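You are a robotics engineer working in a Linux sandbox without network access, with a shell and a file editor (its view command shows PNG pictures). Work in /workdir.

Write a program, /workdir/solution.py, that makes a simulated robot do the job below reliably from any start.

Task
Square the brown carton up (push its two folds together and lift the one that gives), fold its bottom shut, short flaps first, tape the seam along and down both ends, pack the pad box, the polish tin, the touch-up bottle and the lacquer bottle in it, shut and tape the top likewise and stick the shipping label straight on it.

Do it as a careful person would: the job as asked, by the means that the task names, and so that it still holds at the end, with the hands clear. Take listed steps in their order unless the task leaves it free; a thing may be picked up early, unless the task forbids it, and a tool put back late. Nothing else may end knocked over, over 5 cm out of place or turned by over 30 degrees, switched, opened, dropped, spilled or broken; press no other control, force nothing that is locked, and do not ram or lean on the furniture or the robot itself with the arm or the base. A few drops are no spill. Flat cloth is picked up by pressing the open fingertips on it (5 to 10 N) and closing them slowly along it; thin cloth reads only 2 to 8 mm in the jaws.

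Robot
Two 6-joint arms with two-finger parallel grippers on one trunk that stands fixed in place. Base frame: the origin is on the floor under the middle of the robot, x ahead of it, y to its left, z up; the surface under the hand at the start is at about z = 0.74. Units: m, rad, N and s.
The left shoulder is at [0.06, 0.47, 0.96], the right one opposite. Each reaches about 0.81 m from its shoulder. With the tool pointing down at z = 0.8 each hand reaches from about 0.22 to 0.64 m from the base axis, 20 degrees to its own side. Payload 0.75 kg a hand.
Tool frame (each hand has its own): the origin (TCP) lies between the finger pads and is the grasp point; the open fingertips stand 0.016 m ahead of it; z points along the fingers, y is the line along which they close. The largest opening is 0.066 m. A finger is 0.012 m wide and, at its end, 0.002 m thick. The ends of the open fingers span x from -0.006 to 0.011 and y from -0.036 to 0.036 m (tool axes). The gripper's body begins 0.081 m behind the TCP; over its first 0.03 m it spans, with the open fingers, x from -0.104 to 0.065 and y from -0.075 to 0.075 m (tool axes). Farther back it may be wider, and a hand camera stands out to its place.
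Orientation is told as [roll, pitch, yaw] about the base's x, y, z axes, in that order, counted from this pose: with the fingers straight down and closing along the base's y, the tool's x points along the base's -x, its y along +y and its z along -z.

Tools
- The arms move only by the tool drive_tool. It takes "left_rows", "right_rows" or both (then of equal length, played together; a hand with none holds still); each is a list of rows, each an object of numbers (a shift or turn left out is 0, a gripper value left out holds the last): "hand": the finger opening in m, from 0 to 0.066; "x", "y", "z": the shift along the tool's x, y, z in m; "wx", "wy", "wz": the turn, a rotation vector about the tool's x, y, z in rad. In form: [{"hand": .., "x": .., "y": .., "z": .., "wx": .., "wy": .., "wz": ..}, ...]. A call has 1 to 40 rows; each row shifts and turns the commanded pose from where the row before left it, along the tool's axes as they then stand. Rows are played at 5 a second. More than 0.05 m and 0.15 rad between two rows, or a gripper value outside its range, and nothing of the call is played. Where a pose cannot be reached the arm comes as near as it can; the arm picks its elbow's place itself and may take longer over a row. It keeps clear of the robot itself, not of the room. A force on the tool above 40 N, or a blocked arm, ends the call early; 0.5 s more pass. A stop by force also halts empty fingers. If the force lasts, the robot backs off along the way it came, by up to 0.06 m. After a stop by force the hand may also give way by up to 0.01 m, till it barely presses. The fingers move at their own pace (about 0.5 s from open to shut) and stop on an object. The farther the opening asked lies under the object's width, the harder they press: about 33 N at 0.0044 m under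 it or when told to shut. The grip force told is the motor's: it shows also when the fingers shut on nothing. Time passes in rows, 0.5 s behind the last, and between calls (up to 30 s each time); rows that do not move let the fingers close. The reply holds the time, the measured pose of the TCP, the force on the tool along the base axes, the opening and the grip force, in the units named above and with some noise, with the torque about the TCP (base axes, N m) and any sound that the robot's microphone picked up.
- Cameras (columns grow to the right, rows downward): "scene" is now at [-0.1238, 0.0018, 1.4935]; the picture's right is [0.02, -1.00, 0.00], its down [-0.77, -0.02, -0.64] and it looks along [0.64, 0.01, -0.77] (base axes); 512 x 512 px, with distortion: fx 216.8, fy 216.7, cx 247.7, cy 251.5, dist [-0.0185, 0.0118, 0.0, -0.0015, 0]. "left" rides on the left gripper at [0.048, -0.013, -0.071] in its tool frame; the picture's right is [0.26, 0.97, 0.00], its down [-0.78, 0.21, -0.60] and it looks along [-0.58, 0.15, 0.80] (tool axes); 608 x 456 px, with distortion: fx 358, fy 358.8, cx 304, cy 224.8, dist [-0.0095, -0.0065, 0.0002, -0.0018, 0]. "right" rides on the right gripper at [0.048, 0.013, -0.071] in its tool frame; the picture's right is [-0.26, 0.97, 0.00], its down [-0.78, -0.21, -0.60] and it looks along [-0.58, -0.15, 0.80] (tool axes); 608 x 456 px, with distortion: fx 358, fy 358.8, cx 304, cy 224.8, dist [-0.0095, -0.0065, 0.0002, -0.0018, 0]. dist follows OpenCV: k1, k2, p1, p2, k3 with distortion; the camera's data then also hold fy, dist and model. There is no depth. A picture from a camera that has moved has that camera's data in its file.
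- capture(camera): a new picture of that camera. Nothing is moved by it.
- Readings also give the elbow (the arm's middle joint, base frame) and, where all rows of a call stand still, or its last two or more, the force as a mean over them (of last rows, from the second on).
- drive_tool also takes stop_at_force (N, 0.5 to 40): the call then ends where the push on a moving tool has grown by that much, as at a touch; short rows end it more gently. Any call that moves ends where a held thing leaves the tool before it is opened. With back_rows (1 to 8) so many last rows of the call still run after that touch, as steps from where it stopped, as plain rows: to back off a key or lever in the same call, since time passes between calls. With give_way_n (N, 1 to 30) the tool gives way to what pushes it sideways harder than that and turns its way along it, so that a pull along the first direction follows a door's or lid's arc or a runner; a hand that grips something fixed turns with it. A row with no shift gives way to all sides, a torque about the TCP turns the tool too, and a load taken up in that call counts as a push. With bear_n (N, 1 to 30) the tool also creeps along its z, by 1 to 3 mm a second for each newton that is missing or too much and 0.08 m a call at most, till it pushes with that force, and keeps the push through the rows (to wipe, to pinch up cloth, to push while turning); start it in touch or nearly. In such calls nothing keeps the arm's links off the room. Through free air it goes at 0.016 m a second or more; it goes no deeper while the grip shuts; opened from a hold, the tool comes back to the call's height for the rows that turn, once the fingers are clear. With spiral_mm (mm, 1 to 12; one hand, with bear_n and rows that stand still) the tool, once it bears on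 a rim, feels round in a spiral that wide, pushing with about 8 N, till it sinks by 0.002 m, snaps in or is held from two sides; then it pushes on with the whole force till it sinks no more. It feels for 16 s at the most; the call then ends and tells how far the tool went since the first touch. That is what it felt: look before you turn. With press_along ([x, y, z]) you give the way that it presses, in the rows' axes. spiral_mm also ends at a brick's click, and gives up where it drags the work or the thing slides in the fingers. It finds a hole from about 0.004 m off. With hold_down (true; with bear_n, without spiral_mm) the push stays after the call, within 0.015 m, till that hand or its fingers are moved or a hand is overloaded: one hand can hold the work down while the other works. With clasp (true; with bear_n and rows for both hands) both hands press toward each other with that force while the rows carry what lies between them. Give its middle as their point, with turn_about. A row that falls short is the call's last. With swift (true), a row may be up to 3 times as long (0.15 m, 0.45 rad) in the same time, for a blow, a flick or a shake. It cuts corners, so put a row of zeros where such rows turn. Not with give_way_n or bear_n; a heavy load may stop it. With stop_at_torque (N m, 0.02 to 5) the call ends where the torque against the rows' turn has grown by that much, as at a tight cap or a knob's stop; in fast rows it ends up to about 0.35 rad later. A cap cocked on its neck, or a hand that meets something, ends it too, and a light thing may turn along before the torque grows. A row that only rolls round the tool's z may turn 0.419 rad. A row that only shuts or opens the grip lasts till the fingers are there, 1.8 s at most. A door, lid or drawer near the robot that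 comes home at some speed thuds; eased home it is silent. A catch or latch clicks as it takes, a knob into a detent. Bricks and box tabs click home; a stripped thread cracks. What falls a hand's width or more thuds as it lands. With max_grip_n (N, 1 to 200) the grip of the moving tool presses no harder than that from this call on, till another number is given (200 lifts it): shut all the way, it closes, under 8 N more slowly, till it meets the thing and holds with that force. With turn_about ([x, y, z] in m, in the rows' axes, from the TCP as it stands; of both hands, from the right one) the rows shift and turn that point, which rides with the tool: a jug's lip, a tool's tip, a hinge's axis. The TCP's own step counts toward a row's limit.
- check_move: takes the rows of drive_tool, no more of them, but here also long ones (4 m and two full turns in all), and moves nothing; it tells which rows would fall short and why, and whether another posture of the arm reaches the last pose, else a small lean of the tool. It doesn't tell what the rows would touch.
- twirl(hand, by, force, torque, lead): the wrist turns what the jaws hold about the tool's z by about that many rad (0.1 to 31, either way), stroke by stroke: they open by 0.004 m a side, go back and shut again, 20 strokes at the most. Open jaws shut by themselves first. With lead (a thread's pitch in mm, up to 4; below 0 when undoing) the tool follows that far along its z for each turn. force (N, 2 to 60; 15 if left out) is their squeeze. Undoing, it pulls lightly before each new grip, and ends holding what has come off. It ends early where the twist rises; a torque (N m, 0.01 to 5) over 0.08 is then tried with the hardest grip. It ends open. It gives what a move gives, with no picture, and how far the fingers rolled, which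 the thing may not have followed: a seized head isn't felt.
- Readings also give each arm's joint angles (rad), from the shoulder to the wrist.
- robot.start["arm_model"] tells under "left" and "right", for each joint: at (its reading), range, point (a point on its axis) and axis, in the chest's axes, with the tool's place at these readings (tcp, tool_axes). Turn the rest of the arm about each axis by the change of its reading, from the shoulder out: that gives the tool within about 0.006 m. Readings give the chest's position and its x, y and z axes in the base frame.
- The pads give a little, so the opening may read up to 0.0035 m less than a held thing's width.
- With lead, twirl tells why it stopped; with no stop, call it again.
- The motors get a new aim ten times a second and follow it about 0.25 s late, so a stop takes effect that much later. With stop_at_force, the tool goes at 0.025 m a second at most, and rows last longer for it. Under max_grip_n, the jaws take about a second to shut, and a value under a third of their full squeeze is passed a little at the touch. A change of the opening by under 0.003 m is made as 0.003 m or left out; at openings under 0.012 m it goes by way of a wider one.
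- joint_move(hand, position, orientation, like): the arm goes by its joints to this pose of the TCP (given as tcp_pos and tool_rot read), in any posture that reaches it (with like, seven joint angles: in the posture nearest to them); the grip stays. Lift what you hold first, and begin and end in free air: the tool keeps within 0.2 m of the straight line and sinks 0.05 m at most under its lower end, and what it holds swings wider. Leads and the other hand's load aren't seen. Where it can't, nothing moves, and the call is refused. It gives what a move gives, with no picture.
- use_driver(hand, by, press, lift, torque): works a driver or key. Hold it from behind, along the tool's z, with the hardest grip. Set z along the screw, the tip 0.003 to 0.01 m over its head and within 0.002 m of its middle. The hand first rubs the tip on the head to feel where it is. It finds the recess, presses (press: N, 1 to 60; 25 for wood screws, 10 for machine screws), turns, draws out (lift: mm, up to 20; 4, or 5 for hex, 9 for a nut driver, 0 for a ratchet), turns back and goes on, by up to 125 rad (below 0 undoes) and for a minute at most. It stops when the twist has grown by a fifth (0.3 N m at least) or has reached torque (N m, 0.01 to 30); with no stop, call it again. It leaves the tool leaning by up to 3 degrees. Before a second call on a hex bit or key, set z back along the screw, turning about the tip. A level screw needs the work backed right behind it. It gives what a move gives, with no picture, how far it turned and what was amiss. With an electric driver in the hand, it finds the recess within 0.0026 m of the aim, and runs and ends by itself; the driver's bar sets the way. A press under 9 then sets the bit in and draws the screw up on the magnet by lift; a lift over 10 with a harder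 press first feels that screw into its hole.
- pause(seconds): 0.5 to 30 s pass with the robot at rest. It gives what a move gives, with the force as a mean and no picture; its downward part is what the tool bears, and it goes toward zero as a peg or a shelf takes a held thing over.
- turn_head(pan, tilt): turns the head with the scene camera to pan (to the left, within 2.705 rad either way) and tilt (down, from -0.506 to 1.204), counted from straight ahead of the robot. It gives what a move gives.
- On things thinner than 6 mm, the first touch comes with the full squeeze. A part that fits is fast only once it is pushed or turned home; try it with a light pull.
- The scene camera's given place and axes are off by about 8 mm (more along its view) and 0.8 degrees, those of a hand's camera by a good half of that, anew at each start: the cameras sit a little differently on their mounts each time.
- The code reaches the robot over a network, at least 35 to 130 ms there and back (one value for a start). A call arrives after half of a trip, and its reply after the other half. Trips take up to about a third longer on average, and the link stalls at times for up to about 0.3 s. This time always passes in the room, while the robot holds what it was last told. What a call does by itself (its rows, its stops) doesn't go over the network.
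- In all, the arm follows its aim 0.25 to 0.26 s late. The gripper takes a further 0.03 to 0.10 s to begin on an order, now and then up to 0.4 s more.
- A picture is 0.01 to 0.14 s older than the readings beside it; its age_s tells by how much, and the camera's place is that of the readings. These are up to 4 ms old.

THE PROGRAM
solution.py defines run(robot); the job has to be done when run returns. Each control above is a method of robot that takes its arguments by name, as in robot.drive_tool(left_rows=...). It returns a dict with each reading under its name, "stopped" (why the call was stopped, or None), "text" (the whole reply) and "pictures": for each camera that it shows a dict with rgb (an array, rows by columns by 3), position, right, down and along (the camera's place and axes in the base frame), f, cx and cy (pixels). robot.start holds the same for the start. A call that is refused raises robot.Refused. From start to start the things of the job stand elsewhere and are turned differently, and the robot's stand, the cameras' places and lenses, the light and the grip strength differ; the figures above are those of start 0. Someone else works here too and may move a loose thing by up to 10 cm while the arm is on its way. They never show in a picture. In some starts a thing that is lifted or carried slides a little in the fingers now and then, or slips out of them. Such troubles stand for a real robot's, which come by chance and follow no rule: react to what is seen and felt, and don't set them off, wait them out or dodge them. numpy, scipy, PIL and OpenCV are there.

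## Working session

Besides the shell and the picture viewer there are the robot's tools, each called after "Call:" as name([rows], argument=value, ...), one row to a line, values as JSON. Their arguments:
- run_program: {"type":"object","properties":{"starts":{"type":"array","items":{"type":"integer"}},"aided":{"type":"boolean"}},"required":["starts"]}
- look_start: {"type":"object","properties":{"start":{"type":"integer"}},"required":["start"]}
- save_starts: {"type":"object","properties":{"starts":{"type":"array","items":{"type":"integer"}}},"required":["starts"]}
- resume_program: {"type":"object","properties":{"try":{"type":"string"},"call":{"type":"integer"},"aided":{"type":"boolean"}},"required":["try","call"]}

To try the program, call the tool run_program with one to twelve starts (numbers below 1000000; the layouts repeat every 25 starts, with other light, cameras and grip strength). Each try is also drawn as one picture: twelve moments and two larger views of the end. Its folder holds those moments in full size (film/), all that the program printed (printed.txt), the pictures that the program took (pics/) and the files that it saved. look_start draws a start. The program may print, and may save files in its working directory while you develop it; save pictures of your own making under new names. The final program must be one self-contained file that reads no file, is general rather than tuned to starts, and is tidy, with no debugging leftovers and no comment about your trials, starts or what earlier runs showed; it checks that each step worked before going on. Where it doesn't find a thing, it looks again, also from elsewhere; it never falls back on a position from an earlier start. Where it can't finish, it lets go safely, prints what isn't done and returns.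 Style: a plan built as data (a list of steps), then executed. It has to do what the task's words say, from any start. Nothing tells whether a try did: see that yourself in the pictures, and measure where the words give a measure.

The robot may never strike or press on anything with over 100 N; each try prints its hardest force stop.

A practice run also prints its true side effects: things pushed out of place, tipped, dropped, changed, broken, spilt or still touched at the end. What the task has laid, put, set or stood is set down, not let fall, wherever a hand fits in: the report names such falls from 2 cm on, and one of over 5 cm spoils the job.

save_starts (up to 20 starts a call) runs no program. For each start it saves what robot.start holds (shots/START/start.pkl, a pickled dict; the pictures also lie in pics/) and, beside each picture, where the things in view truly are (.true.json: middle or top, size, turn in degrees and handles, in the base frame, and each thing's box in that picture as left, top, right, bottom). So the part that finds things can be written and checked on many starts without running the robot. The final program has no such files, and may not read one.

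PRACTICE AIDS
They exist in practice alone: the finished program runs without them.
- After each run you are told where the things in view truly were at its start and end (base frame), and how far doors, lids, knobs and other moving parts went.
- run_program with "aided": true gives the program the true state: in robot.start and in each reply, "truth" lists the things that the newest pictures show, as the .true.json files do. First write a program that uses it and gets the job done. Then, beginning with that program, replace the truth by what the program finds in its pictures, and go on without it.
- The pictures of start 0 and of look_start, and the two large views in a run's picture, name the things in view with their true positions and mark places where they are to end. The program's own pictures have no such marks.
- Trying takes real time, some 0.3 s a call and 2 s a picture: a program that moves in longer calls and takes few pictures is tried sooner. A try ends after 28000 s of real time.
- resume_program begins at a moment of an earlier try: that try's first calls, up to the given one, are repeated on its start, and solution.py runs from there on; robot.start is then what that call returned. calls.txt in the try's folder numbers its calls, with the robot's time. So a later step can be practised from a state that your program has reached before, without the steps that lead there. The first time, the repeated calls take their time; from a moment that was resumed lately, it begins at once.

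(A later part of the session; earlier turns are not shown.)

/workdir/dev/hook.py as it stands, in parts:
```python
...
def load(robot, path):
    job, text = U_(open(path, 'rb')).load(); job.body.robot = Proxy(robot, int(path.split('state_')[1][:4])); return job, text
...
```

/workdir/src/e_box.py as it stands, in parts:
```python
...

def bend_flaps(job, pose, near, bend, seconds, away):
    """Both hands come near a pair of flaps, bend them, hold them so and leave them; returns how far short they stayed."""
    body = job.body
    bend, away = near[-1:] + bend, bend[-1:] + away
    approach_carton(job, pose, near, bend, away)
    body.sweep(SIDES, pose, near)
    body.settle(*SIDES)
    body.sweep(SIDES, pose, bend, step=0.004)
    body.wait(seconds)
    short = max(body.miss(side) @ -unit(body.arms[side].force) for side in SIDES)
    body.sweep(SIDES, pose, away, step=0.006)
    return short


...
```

```bash
cd /workdir; for s in 0 9; do echo "=== $s"; sed -n '/## square/,/## stand/p' runs/078_start$s/log.txt | grep -v "   fit" | cut -c1-170 | head -48; done
```

```text
=== 0
## square the carton up #222 c57 t=388
   LOOK #227 c60 (368 -41 740) y-2.1 [2] | true lw=2 c(369 -43 742) y-92 t0
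   #233 c63 come_to_folds 2,0.015,0.012,0 lw=2 c(369 -43 742) y-92 t0 | miss (2 0 1) (-1 -1 2) op (66 50) 
   #237 c63 feel_table -0.004 lw=2 c(369 -43 742) y-92 t0 | miss (-2 1 2) (0 1 5) op (66 50) 
   #238 c63 feel_table 0.008 lw=2 c(369 -43 742) y-92 t0 | miss (-3 2 -2) (-1 1 0) op (66 50) 
   #241 c63 push_folds 2,0,0,1 lw=2 c(367 -40 742) y-92 t0 | miss (1 -5 1) (0 6 1) op (66 52) 
   #242 c63 crack_carton 10,0,0,1 lw=8 c(366 -41 742) y-92 t0 | miss (0 -5 1) (-1 4 -2) op (66 52) 
   #243 c63 crack_carton 35,0,0,1 lw=30 c(366 -41 743) y-92 t1 | miss (0 -3 0) (0 5 0) op (66 61) 
   #244 c63 crack_carton wait lw=35 c(367 -41 742) y-92 t0 | miss (0 -3 0) (1 5 2) op (66 51) 
   #245 c63 crack_carton 9,0.02,0.06,0 lw=13 c(367 -40 742) y-92 t0 | miss (0 1 -1) (1 2 0) op (66 50) 
   LOOK #250 c66 (365 -38 740) y-1.7 [13] | true lw=13 c(367 -40 742) y-92 t0
   #256 c69 come_to_folds 12.7,0.015,0.012,0 lw=13 c(367 -40 742) y-92 t0 | miss (1 -1 3) (1 1 1) op (66 50) 
   #262 c69 push_folds 12.7,0,0,1 lw=13 c(366 -37 742) y-91 t0 | miss (0 -4 0) (-1 5 1) op (66 51) 
   #263 c69 open_carton 82,0,0,1 lw=81 mid(366 -46 816) c(366 -33 745) y-91 t2 | miss (-1 1 2) (1 -1 1) op (65 51) 
   #264 c69 open_carton 82,0,0,1 lw=81 mid(366 -46 816) c(366 -33 745) y-91 t2 | miss (-1 1 2) (1 -1 0) op (65 51) 
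   #265 c69 open_carton 82,0.12,0.08,0 lw=32 c(366 22 742) y-91 t0 | miss (0 -2 -1) (-2 1 -6) op (66 50) 
   #266 c69 open_carton 135,0,0,1 lw=32 c(366 22 742) y-91 t0 | miss (-1 -1 -1) (2 -4 -5) op (66 59) 
   #267 c69 open_carton wait lw=32 c(366 22 742) y-91 t0 | miss (-2 -1 1) (3 -2 -5) op (66 59) 
   #268 c69 open_carton 85,0.03,0.06,0 lw=32 c(366 22 742) y-91 t0 | miss (-2 -1 1) (0 -2 0) op (66 50) 
   LOOK #278 c75 (364 24 740) y-1.3 [32] | true lw=32 c(366 22 742) y-91 t0
   FAIL #278 c75 the carton springs back too far @ square_carton
   LET GO #278 c75 t=496
   LOOK #285 c78 (364 24 740) y-1.3 [32] | true lw=32 c(366 22 742) y-91 t0
   #291 c81 come_to_folds 31.8,0.015,0.012,0 lw=32 c(366 22 742) y-91 t0 | miss (0 -1 1) (3 2 1) op (66 50) 
   #297 c81 push_folds 31.8,0,0,1 lw=33 c(364 25 742) y-92 t0 | miss (-4 -3 1) (-8 7 -1) op (66 50) 
   #298 c81 open_carton 82,0,0,1 lw=82 mid(366 19 816) c(366 30 745) y-91 t2 | miss (-3 2 2) (-2 4 2) op (65 52) 
   #299 c81 open_carton 82,0,0,1 lw=82 mid(366 18 816) c(366 30 745) y-91 t2 | miss (-3 2 2) (-2 3 0) op (65 52) 
   #300 c81 open_carton 82,0.12,0.08,0 lw=79 mid(366 20 812) c(366 33 742) y-91 t0 | miss (-2 2 -3) (-2 2 -1) op (66 50) 
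   #301 c81 open_carton 135,0,0,1 lw=135 mid(368 76 793) c(367 26 742) y-91 t0 | miss (-2 3 -2) (-1 1 0) op (66 58) 
   #302 c81 open_carton wait lw=135 mid(368 77 793) c(368 27 742) y-91 t0 | miss (-3 3 0) (-1 2 0) op (66 58) 
   #303 c81 open_carton 85,0.03,0.06,0 lw=92 mid(367 26 814) c(367 23 742) y-91 t0 | miss (-3 3 0) (0 2 -1) op (66 50) 
   LOOK #308 c84 (366 25 740) y-0.9 [92] | true lw=92 mid(367 26 814) c(367 23 742) y-91 t0
## stand it up #308 c84 t=564
=== 9
## square the carton up #222 c57 t=377
   LOOK #227 c60 (366 -83 740) y-1.2 [2] | true lw=2 c(367 -83 742) y-92 t0
   #233 c63 come_to_folds 2,0.015,0.012,0 lw=2 c(367 -83 742) y-92 t0 | miss (0 -1 1) (0 0 2) op (66 50) 
   #235 c63 feel_table -0.004 lw=2 c(367 -83 742) y-92 t0 | miss (0 1 3) (0 -1 5) op (66 49) 
   #236 c63 feel_table 0.008 lw=2 c(367 -83 742) y-92 t0 | miss (-2 2 0) (0 1 0) op (66 50) 
   #239 c63 push_folds 2,0,0,1 lw=2 c(348 -124 742) y-83 t0 | miss (-43 -40 3) (-14 34 6) op (66 50) 
   #240 c63 crack_carton 10,0,0,1 lw=2 c(349 -124 742) y-84 t0 | miss (-38 -39 2) (-14 31 5) op (66 50) 
   #241 c63 crack_carton 35,0,0,1 lw=2 c(349 -124 742) y-84 t0 | miss (-23 -22 0) (-4 11 2) op (66 50) 
   #242 c63 crack_carton wait lw=2 c(349 -124 742) y-84 t0 | miss (-23 -22 0) (-3 12 3) op (66 50) 
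   #243 c63 crack_carton 9,0.02,0.06,0 lw=2 c(349 -124 742) y-84 t0 | miss (0 1 0) (1 1 0) op (66 50) 
   LOOK #253 c69 (349 -124 740) y6.4 [1] | true lw=2 c(349 -124 742) y-84 t0
   LOOK #258 c72 (348 -124 740) y6.5 [2] | true lw=2 c(349 -124 742) y-84 t0
   #264 c75 drag_carton 0.362,-0.0723,0,0.04,0 lw=2 | miss (0 -2 3) (1 2 1) op (66 66) 
   MOVED #261-268 c [0.349, -0.124, 0.742] -84.0 -> [0.364, -0.078, 0.742] -90.0 tilt 0 watch<look_at_carton<look_at_carton
   LOOK #269 c78 (363 -78 740) y0.3 [2] | true lw=2 c(364 -78 742) y-90 t0
   #275 c81 come_to_folds 2,0.015,0.012,0 lw=2 c(364 -78 742) y-90 t0 | miss (0 0 1) (0 1 1) op (66 50) 
   #279 c81 feel_table -0.004 lw=2 c(364 -78 742) y-90 t0 | miss (0 0 3) (2 -1 5) op (66 50) 
   #280 c81 feel_table 0.008 lw=2 c(364 -78 742) y-90 t0 | miss (0 0 1) (0 -1 1) op (66 50) 
   #283 c81 push_folds 2,0,0,1 lw=2 c(362 -115 742) y-91 t0 | miss (-40 -39 3) (-14 35 7) op (66 50) 
   #284 c81 crack_carton 10,0,0,1 lw=2 c(362 -116 742) y-91 t0 | miss (-37 -37 3) (-14 32 6) op (66 50) 
   #285 c81 crack_carton 35,0,0,1 lw=2 c(362 -116 742) y-91 t0 | miss (-21 -22 0) (-4 11 3) op (66 50) 
   #286 c81 crack_carton wait lw=2 c(362 -116 742) y-91 t0 | miss (-20 -22 0) (-3 11 4) op (66 50) 
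   #287 c81 crack_carton 9,0.02,0.06,0 lw=2 c(362 -116 742) y-91 t0 | miss (1 -1 1) (1 0 1) op (66 50) 
   LOOK #292 c84 (362 -116 740) y-0.6 [2] | true lw=2 c(362 -116 742) y-91 t0
   LOOK #297 c87 (362 -116 740) y-0.5 [2] | true lw=2 c(362 -116 742) y-91 t0
   #303 c90 drag_carton 0.36,-0.072,0,0.04,0 lw=2 | miss (0 0 2) (-1 2 2) op (66 66) 
   MOVED #300-307 c [0.362, -0.116, 0.742] -91.0 -> [0.361, -0.076, 0.742] -90.0 tilt 0 watch<look_at_carton<look_at_carton
   LOOK #308 c93 (360 -76 740) y0.4 [2] | true lw=2 c(361 -76 742) y-90 t0
   #314 c96 come_to_folds 2,0.015,0.012,0 lw=2 c(361 -76 742) y-90 t0 | miss (2 0 1) (0 0 1) op (66 50) 
   #318 c96 feel_table -0.004 lw=2 c(361 -76 742) y-90 t0 | miss (1 0 3) (1 0 5) op (66 49) 
   #319 c96 feel_table 0.008 lw=2 c(361 -76 742) y-90 t0 | miss (0 0 1) (0 0 -1) op (66 50) 
   #322 c96 push_folds 2,0,0,1 lw=2 c(359 -75 742) y-90 t0 | miss (1 -5 1) (0 5 1) op (66 53) 
   #323 c96 crack_carton 10,0,0,1 lw=9 c(358 -76 742) y-90 t0 | miss (2 -6 1) (-2 4 0) op (66 52) 
   #324 c96 crack_carton 35,0,0,1 lw=34 c(358 -77 742) y-90 t0 | miss (1 -6 1) (-1 2 0) op (66 50) 
   #325 c96 crack_carton wait lw=35 c(359 -77 742) y-90 t0 | miss (1 -6 1) (0 3 1) op (66 50) 
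   #326 c96 crack_carton 9,0.02,0.06,0 lw=11 c(358 -76 742) y-90 t0 | miss (0 0 0) (0 1 0) op (66 50) 
   LOOK #331 c99 (357 -76 740) y0.3 [12] | true lw=11 c(358 -76 742) y-90 t0
   #337 c102 come_to_folds 11.8,0.015,0.012,0 lw=11 c(358 -76 742) y-90 t0 | miss (1 0 -1) (0 1 1) op (66 50) 
   #342 c102 push_folds 11.8,0,0,1 lw=12 c(359 -73 742) y-91 t0 | miss (0 -3 1) (-2 6 0) op (66 51) 
   #343 c102 open_carton 82,0,0,1 lw=82 mid(360 -84 816) c(360 -72 745) y-90 t2 | miss (0 -1 2) (0 0 2) op (66 51) 
   #344 c102 open_carton 82,0,0,1 lw=82 mid(360 -84 816) c(360 -72 745) y-90 t2 | miss (0 -1 2) (0 0 0) op (66 51) 
   #345 c102 open_carton 82,0.12,0.08,0 lw=29 c(364 -3 742) y-94 t0 | miss (1 1 2) (-3 2 -4) op (66 50) 
   #346 c102 open_carton 135,0,0,1 lw=29 c(364 -3 742) y-94 t0 | miss (1 1 2) (-1 -2 -4) op (66 59) 
   #347 c102 open_carton wait lw=29 c(364 -3 742) y-94 t0 | miss (0 1 4) (0 1 -5) op (66 59) 
   #348 c102 open_carton 85,0.03,0.06,0 lw=29 c(364 -3 742) y-94 t0 | miss (0 1 5) (0 0 -1) op (66 50) 
   LOOK #358 c108 (363 -3 740) y-3.4 [30] | true lw=29 c(364 -3 742) y-94 t0
   FAIL #358 c108 the carton springs back too far @ square_carton
   LET GO #358 c108 t=607
```

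```bash
cd /workdir && for s in 3 18 22 2 5 13; do echo "=== $s"; sed -n '/## square/,/## stand/p' runs/078_start$s/log.txt | grep -E "feel_table -|push_folds 2,|crack_carton (10|wait)|open_carton 82|FAIL" | cut -c4-130 | sed 's/ op .*//; s/crack_carton/cr/; s/open_carton/op/; s/push_folds/pf/; s/feel_table.*|/ft/; s/ c[0-9]* / /' | uniq | head -24; done
```

```text
=== 3
#308 ft miss (0 0 3) (2 0 4)
#312 pf 2,0,0,1 lw=2 c(373 -44 742) y-90 t0 | miss (1 -6 1) (-1 5 2)
#313 cr 10,0,0,1 lw=9 c(373 -45 742) y-90 t0 | miss (0 -6 1) (-4 3 -1)
#315 cr wait lw=33 c(373 -46 743) y-90 t0 | miss (0 -6 0) (-1 1 1)
#333 op 82,0,0,1 lw=80 mid(376 -53 816) c(376 -39 745) y-89 t2 | miss (0 3 2) (0 1 0)
#334 op 82,0,0,1 lw=80 mid(376 -52 816) c(376 -39 745) y-89 t2 | miss (0 3 2) (0 1 0)
#335 op 82,0.12,0.08,0 lw=30 c(370 35 742) y-92 t0 | miss (2 3 -2) (-7 5 -7)
FAIL #348 the carton springs back too far @ square_carton
#368 op 82,0,0,1 lw=83 mid(369 28 816) c(370 38 745) y-91 t2 | miss (-3 0 2) (-5 3 1)
#369 op 82,0,0,1 lw=83 mid(369 28 816) c(370 38 745) y-91 t2 | miss (-3 0 2) (-5 3 0)
#370 op 82,0.12,0.08,0 lw=81 mid(370 29 813) c(370 40 742) y-91 t0 | miss (-2 -1 0) (-6 4 -1)
=== 18
#237 ft miss (1 1 3) (1 0 5)
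#241 pf 2,0,0,1 lw=2 c(357 -79 743) y-87 t0 | miss (-34 -39 2) (-17 33 5)
#242 cr 10,0,0,1 lw=2 c(357 -80 742) y-87 t0 | miss (-32 -37 2) (-17 31 4)
#244 cr wait lw=2 c(357 -80 742) y-87 t0 | miss (-16 -21 1) (-6 11 2)
#274 ft miss (-1 1 3) (0 0 5)
#278 pf 2,0,0,1 lw=2 c(349 -70 742) y-84 t0 | miss (-33 -38 2) (-18 34 6)
#279 cr 10,0,0,1 lw=2 c(349 -70 742) y-84 t0 | miss (-29 -36 2) (-18 32 5)
#281 cr wait lw=2 c(349 -70 742) y-84 t0 | miss (-16 -22 1) (-7 11 2)
#313 ft miss (2 -1 3) (0 -1 5)
#317 pf 2,0,0,1 lw=2 c(364 -35 743) y-90 t0 | miss (2 -6 1) (-4 4 -1)
#318 cr 10,0,0,1 lw=9 c(365 -35 742) y-90 t0 | miss (2 -6 1) (-5 3 -2)
#320 cr wait lw=34 c(365 -35 742) y-90 t0 | miss (1 -5 1) (-3 2 0)
#337 op 82,0,0,1 lw=81 mid(366 -41 816) c(366 -28 745) y-90 t2 | miss (-1 1 1) (0 -1 1)
#338 op 82,0,0,1 lw=81 mid(366 -41 816) c(366 -28 745) y-90 t2 | miss (-1 1 1) (0 -1 0)
#339 op 82,0.12,0.08,0 lw=31 c(349 27 742) y-89 t0 | miss (0 -1 0) (-6 3 -5)
FAIL #352 the carton springs back too far @ square_carton
#372 op 82,0,0,1 lw=81 mid(349 22 816) c(349 34 745) y-89 t2 | miss (-2 2 1) (-3 1 1)
#373 op 82,0,0,1 lw=81 mid(349 22 816) c(349 34 745) y-89 t2 | miss (-2 2 1) (-3 1 0)
#374 op 82,0.12,0.08,0 lw=77 mid(349 24 812) c(349 39 742) y-89 t0 | miss (-1 1 -1) (-3 0 -2)
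=== 22
#236 ft miss (2 0 3) (2 0 4)
#240 pf 2,0,0,1 lw=2 c(366 -122 742) y-92 t0 | miss (-43 -41 1) (-12 33 7)
#241 cr 10,0,0,1 lw=2 c(366 -122 742) y-93 t0 | miss (-38 -39 1) (-12 29 5)
#243 cr wait lw=2 c(366 -122 742) y-93 t0 | miss (-29 -29 0) (-3 10 4)
#275 ft miss (1 -3 3) (0 -1 4)
#279 pf 2,0,0,1 lw=2 c(353 -113 743) y-87 t1 | miss (-35 -38 4) (-15 36 5)
#280 cr 10,0,0,1 lw=2 c(354 -115 742) y-87 t0 | miss (-33 -38 4) (-14 31 3)
#282 cr wait lw=2 c(354 -115 742) y-87 t0 | miss (-14 -19 0) (-4 12 1)
#314 ft miss (0 -1 2) (0 1 4)
#318 pf 2,0,0,1 lw=2 c(365 -75 742) y-90 t0 | miss (3 -4 0) (-3 6 2)
#319 cr 10,0,0,1 lw=9 c(364 -75 742) y-90 t0 | miss (2 -4 0) (-5 5 1)
#321 cr wait lw=18 c(366 -75 753) y-90 t6 | miss (2 -3 1) (0 -6 2)
FAIL #327 the fold does not give @ square_carton
#344 ft miss (1 -1 3) (2 0 4)
#348 pf 2,0,0,1 lw=4 c(363 -74 742) y-90 t0 | miss (2 -4 0) (-1 6 2)
#349 cr 10,0,0,1 lw=11 c(362 -74 742) y-91 t0 | miss (2 -5 0) (-3 5 0)
#351 cr wait lw=36 c(363 -76 742) y-90 t0 | miss (1 -5 0) (-1 2 -1)
#370 op 82,0,0,1 lw=82 mid(364 -82 816) c(364 -70 745) y-90 t2 | miss (-2 0 2) (0 0 1)
#371 op 82,0,0,1 lw=82 mid(364 -81 816) c(364 -70 745) y-90 t2 | miss (-2 0 2) (0 1 0)
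#372 op 82,0.12,0.08,0 lw=32 c(360 -11 742) y-91 t0 | miss (-2 -3 0) (-7 4 -7)
FAIL #385 the carton springs back too far @ square_carton
#403 op 82,0,0,1 lw=81 mid(360 -17 816) c(360 -5 745) y-91 t2 | miss (-1 1 2) (-1 -1 1)
#404 op 82,0,0,1 lw=81 mid(360 -17 816) c(360 -5 745) y-91 t2 | miss (-1 1 2) (-1 0 0)
#405 op 82,0.12,0.08,0 lw=78 mid(360 -15 812) c(360 -1 742) y-91 t0 | miss (2 0 -1) (-1 0 -2)
=== 2
#236 ft miss (1 -1 4) (-1 -1 5)
#240 pf 2,0,0,1 lw=2 c(362 -38 742) y-93 t0 | miss (0 -5 1) (-1 5 1)
#241 cr 10,0,0,1 lw=8 c(361 -39 742) y-93 t0 | miss (0 -7 1) (-4 3 -2)
#243 cr wait lw=35 c(362 -39 742) y-93 t0 | miss (0 -5 1) (-1 3 1)
#262 op 82,0,0,1 lw=80 mid(362 -46 816) c(363 -32 745) y-92 t2 | miss (-2 3 2) (0 1 0)
#263 op 82,0,0,1 lw=80 mid(363 -46 816) c(363 -32 745) y-92 t2 | miss (-2 3 2) (0 1 0)
#264 op 82,0.12,0.08,0 lw=78 mid(363 -42 812) c(363 -29 742) y-92 t0 | miss (-1 1 0) (0 1 -1)
=== 5
#270 ft miss (2 -2 3) (1 -1 6)
#274 pf 2,0,0,1 lw=2 c(346 -75 742) y-86 t0 | miss (-35 -40 3) (-15 34 6)
#275 cr 10,0,0,1 lw=2 c(346 -75 742) y-86 t0 | miss (-32 -37 3) (-16 31 4)
#277 cr wait lw=2 c(346 -75 742) y-86 t0 | miss (-20 -25 0) (-5 10 4)
#306 ft miss (-1 0 3) (1 0 6)
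#310 pf 2,0,0,1 lw=2 c(366 -33 742) y-90 t0 | miss (1 -6 1) (-1 5 1)
#311 cr 10,0,0,1 lw=9 c(364 -33 742) y-90 t0 | miss (2 -6 1) (-4 3 -2)
#313 cr wait lw=35 c(365 -34 742) y-90 t0 | miss (1 -6 1) (-2 3 0)
#332 op 82,0,0,1 lw=83 mid(362 -40 816) c(362 -29 745) y-89 t2 | miss (-2 -1 1) (-1 1 1)
#333 op 82,0,0,1 lw=83 mid(362 -40 816) c(362 -29 745) y-89 t2 | miss (-2 -1 1) (-1 1 0)
#334 op 82,0.12,0.08,0 lw=30 c(362 40 742) y-89 t0 | miss (0 0 -1) (-3 3 -3)
FAIL #347 the carton springs back too far @ square_carton
#367 op 82,0,0,1 lw=82 mid(360 32 816) c(360 43 745) y-88 t2 | miss (-4 -1 2) (-2 1 1)
#368 op 82,0,0,1 lw=82 mid(360 32 816) c(360 42 745) y-88 t2 | miss (-4 -1 2) (-2 1 0)
#369 op 82,0.12,0.08,0 lw=80 mid(360 34 812) c(360 45 742) y-88 t0 | miss (-1 -1 0) (-2 1 -2)
=== 13
#256 ft miss (0 -1 4) (3 0 2)
#260 pf 2,0,0,1 lw=2 c(361 -44 743) y-89 t0 | miss (-2 -6 1) (-1 6 1)
#261 cr 10,0,0,1 lw=9 c(360 -44 742) y-89 t0 | miss (-2 -6 1) (-2 4 1)
#263 cr wait lw=12 c(362 -42 757) y-88 t9 | miss (-1 -5 1) (6 -8 1)
#279 ft miss (-1 0 3) (-1 0 2)
#283 pf 2,0,0,1 lw=2 c(364 -43 742) y-88 t0 | miss (-1 -7 1) (-4 5 1)
#284 cr 10,0,0,1 lw=9 c(363 -44 742) y-88 t0 | miss (-1 -8 1) (-6 3 0)
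#286 cr wait lw=12 c(366 -41 756) y-87 t8 | miss (0 -5 1) (2 -9 0)
#301 ft miss (1 -1 4) (-1 0 1)
#305 pf 2,0,0,1 lw=2 c(364 -41 742) y-87 t0 | miss (0 -6 1) (-4 7 0)
#306 cr 10,0,0,1 lw=9 c(363 -42 742) y-88 t0 | miss (1 -6 1) (-6 5 -1)
#308 cr wait lw=13 c(365 -40 756) y-87 t8 | miss (1 -4 0) (2 -8 0)
FAIL #314 the fold does not give @ square_carton
#329 ft miss (0 0 4) (-1 -1 2)
#333 pf 2,0,0,1 lw=2 c(365 -40 742) y-87 t0 | miss (0 -6 1) (-4 7 -1)
#334 cr 10,0,0,1 lw=9 c(364 -41 742) y-88 t0 | miss (0 -7 1) (-5 5 -1)
#336 cr wait lw=35 c(364 -41 742) y-87 t0 | miss (0 -6 1) (-2 3 0)
#355 op 82,0,0,1 lw=80 mid(366 -48 816) c(366 -33 745) y-87 t2 | miss (-1 1 1) (0 -2 1)
#356 op 82,0,0,1 lw=80 mid(366 -46 816) c(366 -33 745) y-87 t2 | miss (-1 1 1) (0 -1 0)
#357 op 82,0.12,0.08,0 lw=29 c(364 45 742) y-86 t0 | miss (1 0 1) (-7 3 -9)
FAIL #370 the carton springs back too far @ square_carton
#390 op 82,0,0,1 lw=80 mid(366 39 816) c(364 52 745) y-86 t2 | miss (-1 3 1) (-3 0 2)
#391 op 82,0,0,1 lw=81 mid(366 39 816) c(364 52 745) y-86 t2 | miss (-1 3 1) (-3 1 0)
#392 op 82,0.12,0.08,0 lw=78 mid(366 40 812) c(364 54 742) y-86 t0 | miss (0 1 0) (-3 1 -1)
```

```bash
cd /workdir && for s in 3 22 13 18 5; do echo "=== $s"; grep -B1 -A2 -E "out of reach" runs/078_start$s/log.txt | cut -c1-260; done
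```

```text
=== 3
   #391 c96 roll_box 0.387,-0.04,0.89,90,100,0.035,0 lw=87 mid(360 -45 861) c(288 -45 861) y-88 t90 | miss (-1 -1 3) (0 -2 1) op (66 66) 
   > #392 right hand out of reach, approached as far as the arm can: row 18 (row 18: the arm can't take that pose from this posture; short by 0.006 m and 0.035 rad) | travel<go
   LOOK #392 c96 (364 -40 912) y90.0 None | true lw=87 mid(360 -45 861) c(288 -45 861) y-88 t90
   FAIL #392 c96 a hand fell short @ stand_carton_up>look_at_standing>look_at_carton>look_at_carton>watch>go>travel>play>take>take
=== 22
   LOOK #418 c126 (357 -12 740) y-0.2 [92] | true lw=92 mid(360 -13 814) c(359 -15 742) y-90 t0
   > #419 right hand out of reach, approached as far as the arm can: row 14 (row 14: the arm can't take that pose from this posture; short by 0.004 m and 0.07 rad) | travel<approach
   FAIL #419 c126 a hand fell short @ stand_carton_up>roll_box>approach_carton>approach>travel>play>take>take
   LET GO #419 c126 t=726
=== 13
   LOOK #405 c110 (365 42 740) y4.7 [92] | true lw=92 mid(364 43 814) c(364 40 742) y-86 t0
   > #406 right hand out of reach, approached as far as the arm can: row 13 (row 13: the arm can't take that pose from this posture; short by 0.005 m and 0.07 rad) | travel<approach
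   FAIL #406 c110 a hand fell short @ stand_carton_up>roll_box>approach_carton>approach>travel>play>take>take
   LET GO #406 c110 t=752
--
   LOOK #415 c113 (365 42 740) y4.6 [92] | true lw=92 mid(364 43 814) c(364 40 742) y-86 t0
   > #416 left hand out of reach, approached as far as the arm can: row 13 (row 13: the arm can't take that pose from this posture; short by 0.004 m and 0.035 rad) | travel<approach
   FAIL #416 c113 a hand fell short @ stand_carton_up>roll_box>approach_carton>approach>travel>play>take>take
   LET GO #416 c113 t=765
=== 18
   meas #940 c288 inspect<find label sup 0.62 seen 178 (514 105 815) y39 err (-2 -2 0) y-0.3 tilt 0
   > #941 left hand out of reach, approached as far as the arm can: row 19 (row 19: the arm can't take that pose from this posture; short by 0.011 m and 0.105 rad) | travel<approach
   FAIL #941 c288 a hand fell short @ stick_label>peel_label>approach>travel>play>take>take
   LET GO #941 c288 t=1746
=== 5
   #899 c264 peel_label 0,0.13,25,0 ft=90 kt=90 lt=92 lw=88 rb=89 rt=91 mid(362 -66 792) c(433 -68 792) y-93 t90 | miss (-2 1 0) (-8 1 -2) op (0 66) 
   > #900 left hand out of reach, approached as far as the arm can: row 6 (row 6: the arm can't take that pose from this posture; short by 0.007 m and 0.035 rad) | travel<approach
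   FAIL #900 c264 a hand fell short @ stick_label>lay_label>approach_carton>approach>travel>play>take>take
   LET GO #900 c264 t=1709
```

```bash
cd /workdir && python - <<'EOF'
import pickle,numpy as np
np.set_printoptions(suppress=True,precision=2,linewidth=200)
for st,n,side in ((3,392,'right'),(22,419,'right'),(13,406,'right'),(13,416,'left'),(18,941,'left'),(5,900,'left')):
    L=[l for l in pickle.load(open(f'runs/078_start{st}/lags.pkl','rb')) if l['side']==side]
    a=[l for l in L if l['n']<n][-1:]; b=[l for l in L if l['n']>=n][:1]
    print(st,n,side,[(l['n'],l['read']) for l in a+b])
EOF
sed -n '/^391\|^ *391/,+3p' runs/078_start3/calls.txt | cut -c1-200; sed -n '/## stand it up/,$p' runs/078_start3/log.txt | tail -16 | cut -c1-190
```

```text
3 392 right [(375, array([ 0.73,  0.09,  1.61,  0.48,  1.3 , -0.08]))]
22 419 right [(415, array([ 0.62, -0.04,  1.79,  0.58,  1.29, -0.01])), (423, array([ 0.41,  0.17,  2.02, -0.16,  0.02,  0.07]))]
13 406 right [(402, array([0.77, 0.09, 1.57, 0.49, 1.28, 0.11])), (410, array([ 0.57,  0.2 ,  1.8 , -0.17,  0.03,  0.31]))]
13 416 left [(412, array([ 0.41, -0.12,  1.96,  0.84,  1.29,  0.06])), (418, array([ 0.33,  0.21,  2.12,  0.14,  0.04, -0.06]))]
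18 941 left [(939, array([ 0.97,  0.62,  0.98, -0.42,  1.67,  0.04])), (943, array([1.09, 0.74, 0.9 , 0.99, 0.01, 0.04]))]
5 900 left [(863, array([ 1.22, -0.12,  1.97, -0.57,  1.01, -0.82]))]
391 699.0 s drive_tool
392 703.3 s drive_tool
393 704.1 s joint_move
394 705.4 s drive_tool
   fit #423 c111 attempt sup 0.24 seen 452 [-0.005  0.003  1.263  9.572]
   fit #423 c111 attempt sup 0.18 seen 551 [ 0.005 -0.001 -1.288 39.063]
   fit #423 c111 attempt sup 0.16 seen 559 [ 0.     0.     1.274 39.06 ]
   fit #423 c111 attempt sup 0.22 seen 533 [-0.004 -0.001  0.427 85.828]
   fit #423 c111 attempt sup 0.22 seen 527 [-0.004  0.01   0.428 85.936]
   fit #428 c114 attempt sup 0.29 seen 536 [-0.001 -0.001  1.113 -8.585]
   fit #428 c114 attempt sup 0.21 seen 566 [ 0.    -0.009 -5.344 91.66 ]
   fit #428 c114 attempt sup 0.26 seen 453 [-0.007  0.018  0.97  15.275]
   fit #428 c114 attempt sup 0.25 seen 461 [ 0.004  0.007 -2.15  19.212]
   fit #428 c114 attempt sup 0.33 seen 436 [ 0.003  0.005 -1.829 26.804]
   fit #428 c114 attempt sup 0.32 seen 428 [ 0.001  0.002 -1.132 36.84 ]
   fit #428 c114 attempt sup 0.19 seen 509 [ 0.01   0.005 -3.952 59.931]
   fit #428 c114 attempt sup 0.22 seen 567 [ 0.001 -0.009  0.435 91.398]
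   LOOK #428 c114 (364 -40 912) y90.0 None | true lw=87 mid(360 -45 861) c(288 -45 861) y-88 t90
   FAIL #428 c114 the carton is not as it should be @ stand_carton_up>look_at_lying>look_at_carton>look_at_carton
   LET GO #428 c114 t=743
```

```bash
cd /workdir && for s in 0 13 22 2 18; do echo "== $s"; sed -n "/## spread the bottom/,/## fold the bottom's long/p" runs/078_start$s/log.txt | grep -E "LOOK|bend_flaps" | sed 's/ op .*//; s/bend_flaps//; s/ c[0-9]* / /' | cut -c4-170 | tail -9; done
```

```text
== 0
#355  wait fb=-80 kb=-74 lw=87 mid(342 10 861) c(295 65 861) y-137 t90 | miss (-1 2 -2) (5 -4 6)
#356  -30,0.085,0.04,0 fb=-44 kb=-40 kt=1 lw=87 mid(343 10 861) c(296 64 861) y-137 t90 | miss (-2 1 -4) (2 -2 8)
LOOK #361 (342 11 912) y43.1 [ 87   1 -45   0 -41] | true fb=-44 kb=-40 lw=87 mid(343 10 861) c(296 64 861) y-137 t90
LOOK #366 (342 11 912) y43.0 [ 87   0 -45   0 -41] | true fb=-44 kb=-40 lw=87 mid(343 10 861) c(296 64 861) y-137 t90
#372  0,0.06,0.008,0,1 fb=-44 kb=-40 kt=1 lw=87 mid(343 10 861) c(296 64 861) y-137 t90 | miss (2 1 2) (1 2 2)
#377  149,0.047,0,6,0 fb=-44 kb=-40 lb=146 lw=91 rb=140 mid(340 4 862) c(281 46 863) y-127 t90 | miss (0 -1 0) (-4 -1 1)
#378  wait fb=-44 kb=-40 lb=147 lw=91 rb=144 mid(342 6 864) c(283 48 864) y-127 t90 | miss (2 2 0) (-5 -1 3)
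#379  0,0.07,0.03,0,0 fb=-44 kb=-40 lb=89 lw=90 rb=87 mid(352 5 861) c(289 41 861) y-120 t90 | miss (-1 1 0) (3 -1 -1)
LOOK #384 (351 6 912) y59.1 [ 91  94 -44  91 -40] | true fb=-44 kb=-40 lb=89 lw=90 rb=87 mid(352 5 861) c(289 41 861) y-120 t90
== 13
#465  wait fb=-85 kb=-75 kt=1 lw=90 mid(339 11 861) c(290 64 861) y-137 t90 | miss (-2 3 -5) (0 1 0)
#466  -30,0.085,0.04,0 fb=-47 kb=-41 kt=2 lw=90 mid(340 11 861) c(291 64 861) y-137 t90 | miss (-1 2 -6) (0 -1 0)
LOOK #471 (341 13 912) y42.9 [ 91  -1 -47   0 -42] | true fb=-47 kb=-41 lw=90 mid(340 11 861) c(291 64 861) y-137 t90
LOOK #476 (341 13 912) y43.0 [ 90  -1 -47   0 -42] | true fb=-47 kb=-41 lw=90 mid(340 11 861) c(291 64 861) y-137 t90
#482  0,0.06,0.008,0,1 fb=-47 kb=-41 kt=2 lw=90 mid(340 11 861) c(291 64 861) y-137 t90 | miss (1 -1 3) (0 -1 2)
#488  149,0.047,0,6,0 fb=-47 kb=-41 lb=146 lw=91 rb=136 mid(339 6 861) c(282 49 862) y-129 t90 | miss (1 1 1) (-3 0 3)
#489  wait fb=-47 kb=-41 lb=148 lw=91 rb=144 mid(342 8 864) c(284 51 864) y-128 t90 | miss (4 4 -1) (-4 0 4)
#490  0,0.07,0.03,0,0 fb=-47 kb=-41 lb=89 lw=90 rb=87 mid(350 6 861) c(289 45 861) y-123 t90 | miss (1 2 0) (3 1 1)
LOOK #495 (352 9 912) y57.3 [ 91  93 -47  91 -42] | true fb=-47 kb=-41 lb=89 lw=90 rb=87 mid(350 6 861) c(289 45 861) y-123 t90
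== 22
#469  wait fb=-80 kb=-81 lw=89 mid(341 9 861) c(293 63 861) y-138 t90 | miss (0 0 -3) (1 -1 -2)
#470  -30,0.085,0.04,0 fb=-44 kb=-45 lw=89 mid(340 10 861) c(293 63 861) y-138 t90 | miss (-1 0 -3) (1 0 -1)
LOOK #475 (339 13 912) y41.8 [ 90   1 -45   1 -46] | true fb=-44 kb=-45 lw=89 mid(340 10 861) c(293 63 861) y-138 t90
LOOK #480 (339 13 912) y42.1 [ 90   2 -45   0 -46] | true fb=-44 kb=-45 lw=89 mid(340 10 861) c(293 63 861) y-138 t90
#486  0,0.06,0.008,0,1 fb=-44 kb=-45 lw=89 mid(340 10 861) c(293 63 861) y-138 t90 | miss (1 2 2) (0 -1 3)
#490  149,0.047,0,6,0 fb=-44 kb=-44 lb=145 lw=92 rb=140 mid(338 7 861) c(279 48 861) y-128 t90 | miss (1 0 2) (-4 0 0)
#491  wait fb=-44 kb=-44 lb=146 lw=91 rb=144 mid(341 7 863) c(282 49 863) y-127 t90 | miss (2 1 0) (-6 -1 2)
#492  0,0.07,0.03,0,0 fb=-44 kb=-44 lb=88 lw=90 rb=87 mid(347 6 861) c(286 44 861) y-123 t90 | miss (-2 0 0) (1 -1 1)
LOOK #497 (345 10 912) y57.2 [ 91  88 -45  90 -46] | true fb=-44 kb=-44 lb=88 lw=90 rb=87 mid(347 6 861) c(286 44 861) y-123 t90
== 2
#319  wait fb=-85 kb=-88 lw=87 mid(343 18 861) c(297 73 861) y-138 t90 | miss (-2 4 -6) (4 -5 -6)
#320  -30,0.085,0.04,0 fb=-47 kb=-49 lw=87 mid(344 18 861) c(297 73 861) y-138 t90 | miss (-1 2 -6) (2 -2 -3)
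LOOK #325 (343 12 912) y41.3 [ 88   1 -48   0 -49] | true fb=-47 kb=-49 lw=87 mid(344 18 861) c(297 73 861) y-138 t90
LOOK #330 (343 12 912) y41.4 [ 89   1 -48  -1 -49] | true fb=-47 kb=-49 lw=87 mid(344 18 861) c(297 73 861) y-138 t90
#336  0,0.06,0.008,0,1 fb=-47 kb=-49 lw=87 mid(344 18 861) c(297 73 861) y-138 t90 | miss (0 1 4) (1 1 1)
#342  149,0.047,0,6,0 fb=-47 kb=-49 lb=148 lw=90 rb=146 mid(344 19 861) c(296 73 861) y-139 t90 | miss (4 5 -2) (-3 -1 1)
#343  wait fb=-47 kb=-49 lb=148 lw=90 rb=146 mid(344 19 861) c(296 73 862) y-139 t90 | miss (4 5 -2) (-4 -1 3)
#344  0,0.07,0.03,0,0 fb=-47 kb=-49 lb=90 lw=90 rb=89 mid(344 20 861) c(296 73 861) y-139 t90 | miss (0 2 -2) (1 0 0)
LOOK #349 (344 14 912) y41.1 [ 91  90 -48  88 -48] | true fb=-47 kb=-49 lb=90 lw=90 rb=89 mid(344 20 861) c(296 73 861) y-139 t90
== 18
#427  wait fb=-82 kb=-83 lw=88 mid(341 16 861) c(295 71 861) y-139 t90 | miss (-2 4 -3) (2 -6 -2)
#428  -30,0.085,0.04,0 fb=-45 kb=-45 lw=88 mid(341 16 861) c(296 71 861) y-139 t90 | miss (-1 3 -4) (0 -5 -3)
LOOK #433 (341 14 912) y40.6 [ 88   1 -46   0 -47] | true fb=-45 kb=-45 lw=88 mid(341 16 861) c(296 71 861) y-139 t90
LOOK #438 (341 14 912) y40.5 [ 88   1 -46   0 -46] | true fb=-45 kb=-45 lw=88 mid(341 16 861) c(296 71 861) y-139 t90
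#444  0,0.06,0.008,0,1 fb=-45 kb=-45 lw=88 mid(341 16 861) c(296 71 861) y-139 t90 | miss (0 0 5) (0 2 1)
#450  149,0.047,0,6,0 fb=-45 kb=-45 lb=148 lw=89 rb=146 mid(340 17 862) c(292 71 862) y-137 t90 | miss (3 4 -4) (-3 0 2)
#451  wait fb=-45 kb=-45 lb=148 lw=89 rb=147 mid(340 18 862) c(292 71 862) y-137 t90 | miss (3 5 -5) (-4 0 4)
#452  0,0.07,0.03,0,0 fb=-45 kb=-45 lb=90 lw=89 rb=89 mid(342 18 861) c(293 71 861) y-136 t90 | miss (0 1 -4) (0 1 2)
LOOK #457 (341 16 912) y43.7 [ 90  93 -46  88 -46] | true fb=-45 kb=-45 lb=90 lw=89 rb=89 mid(342 18 861) c(293 71 861) y-136 t90
```

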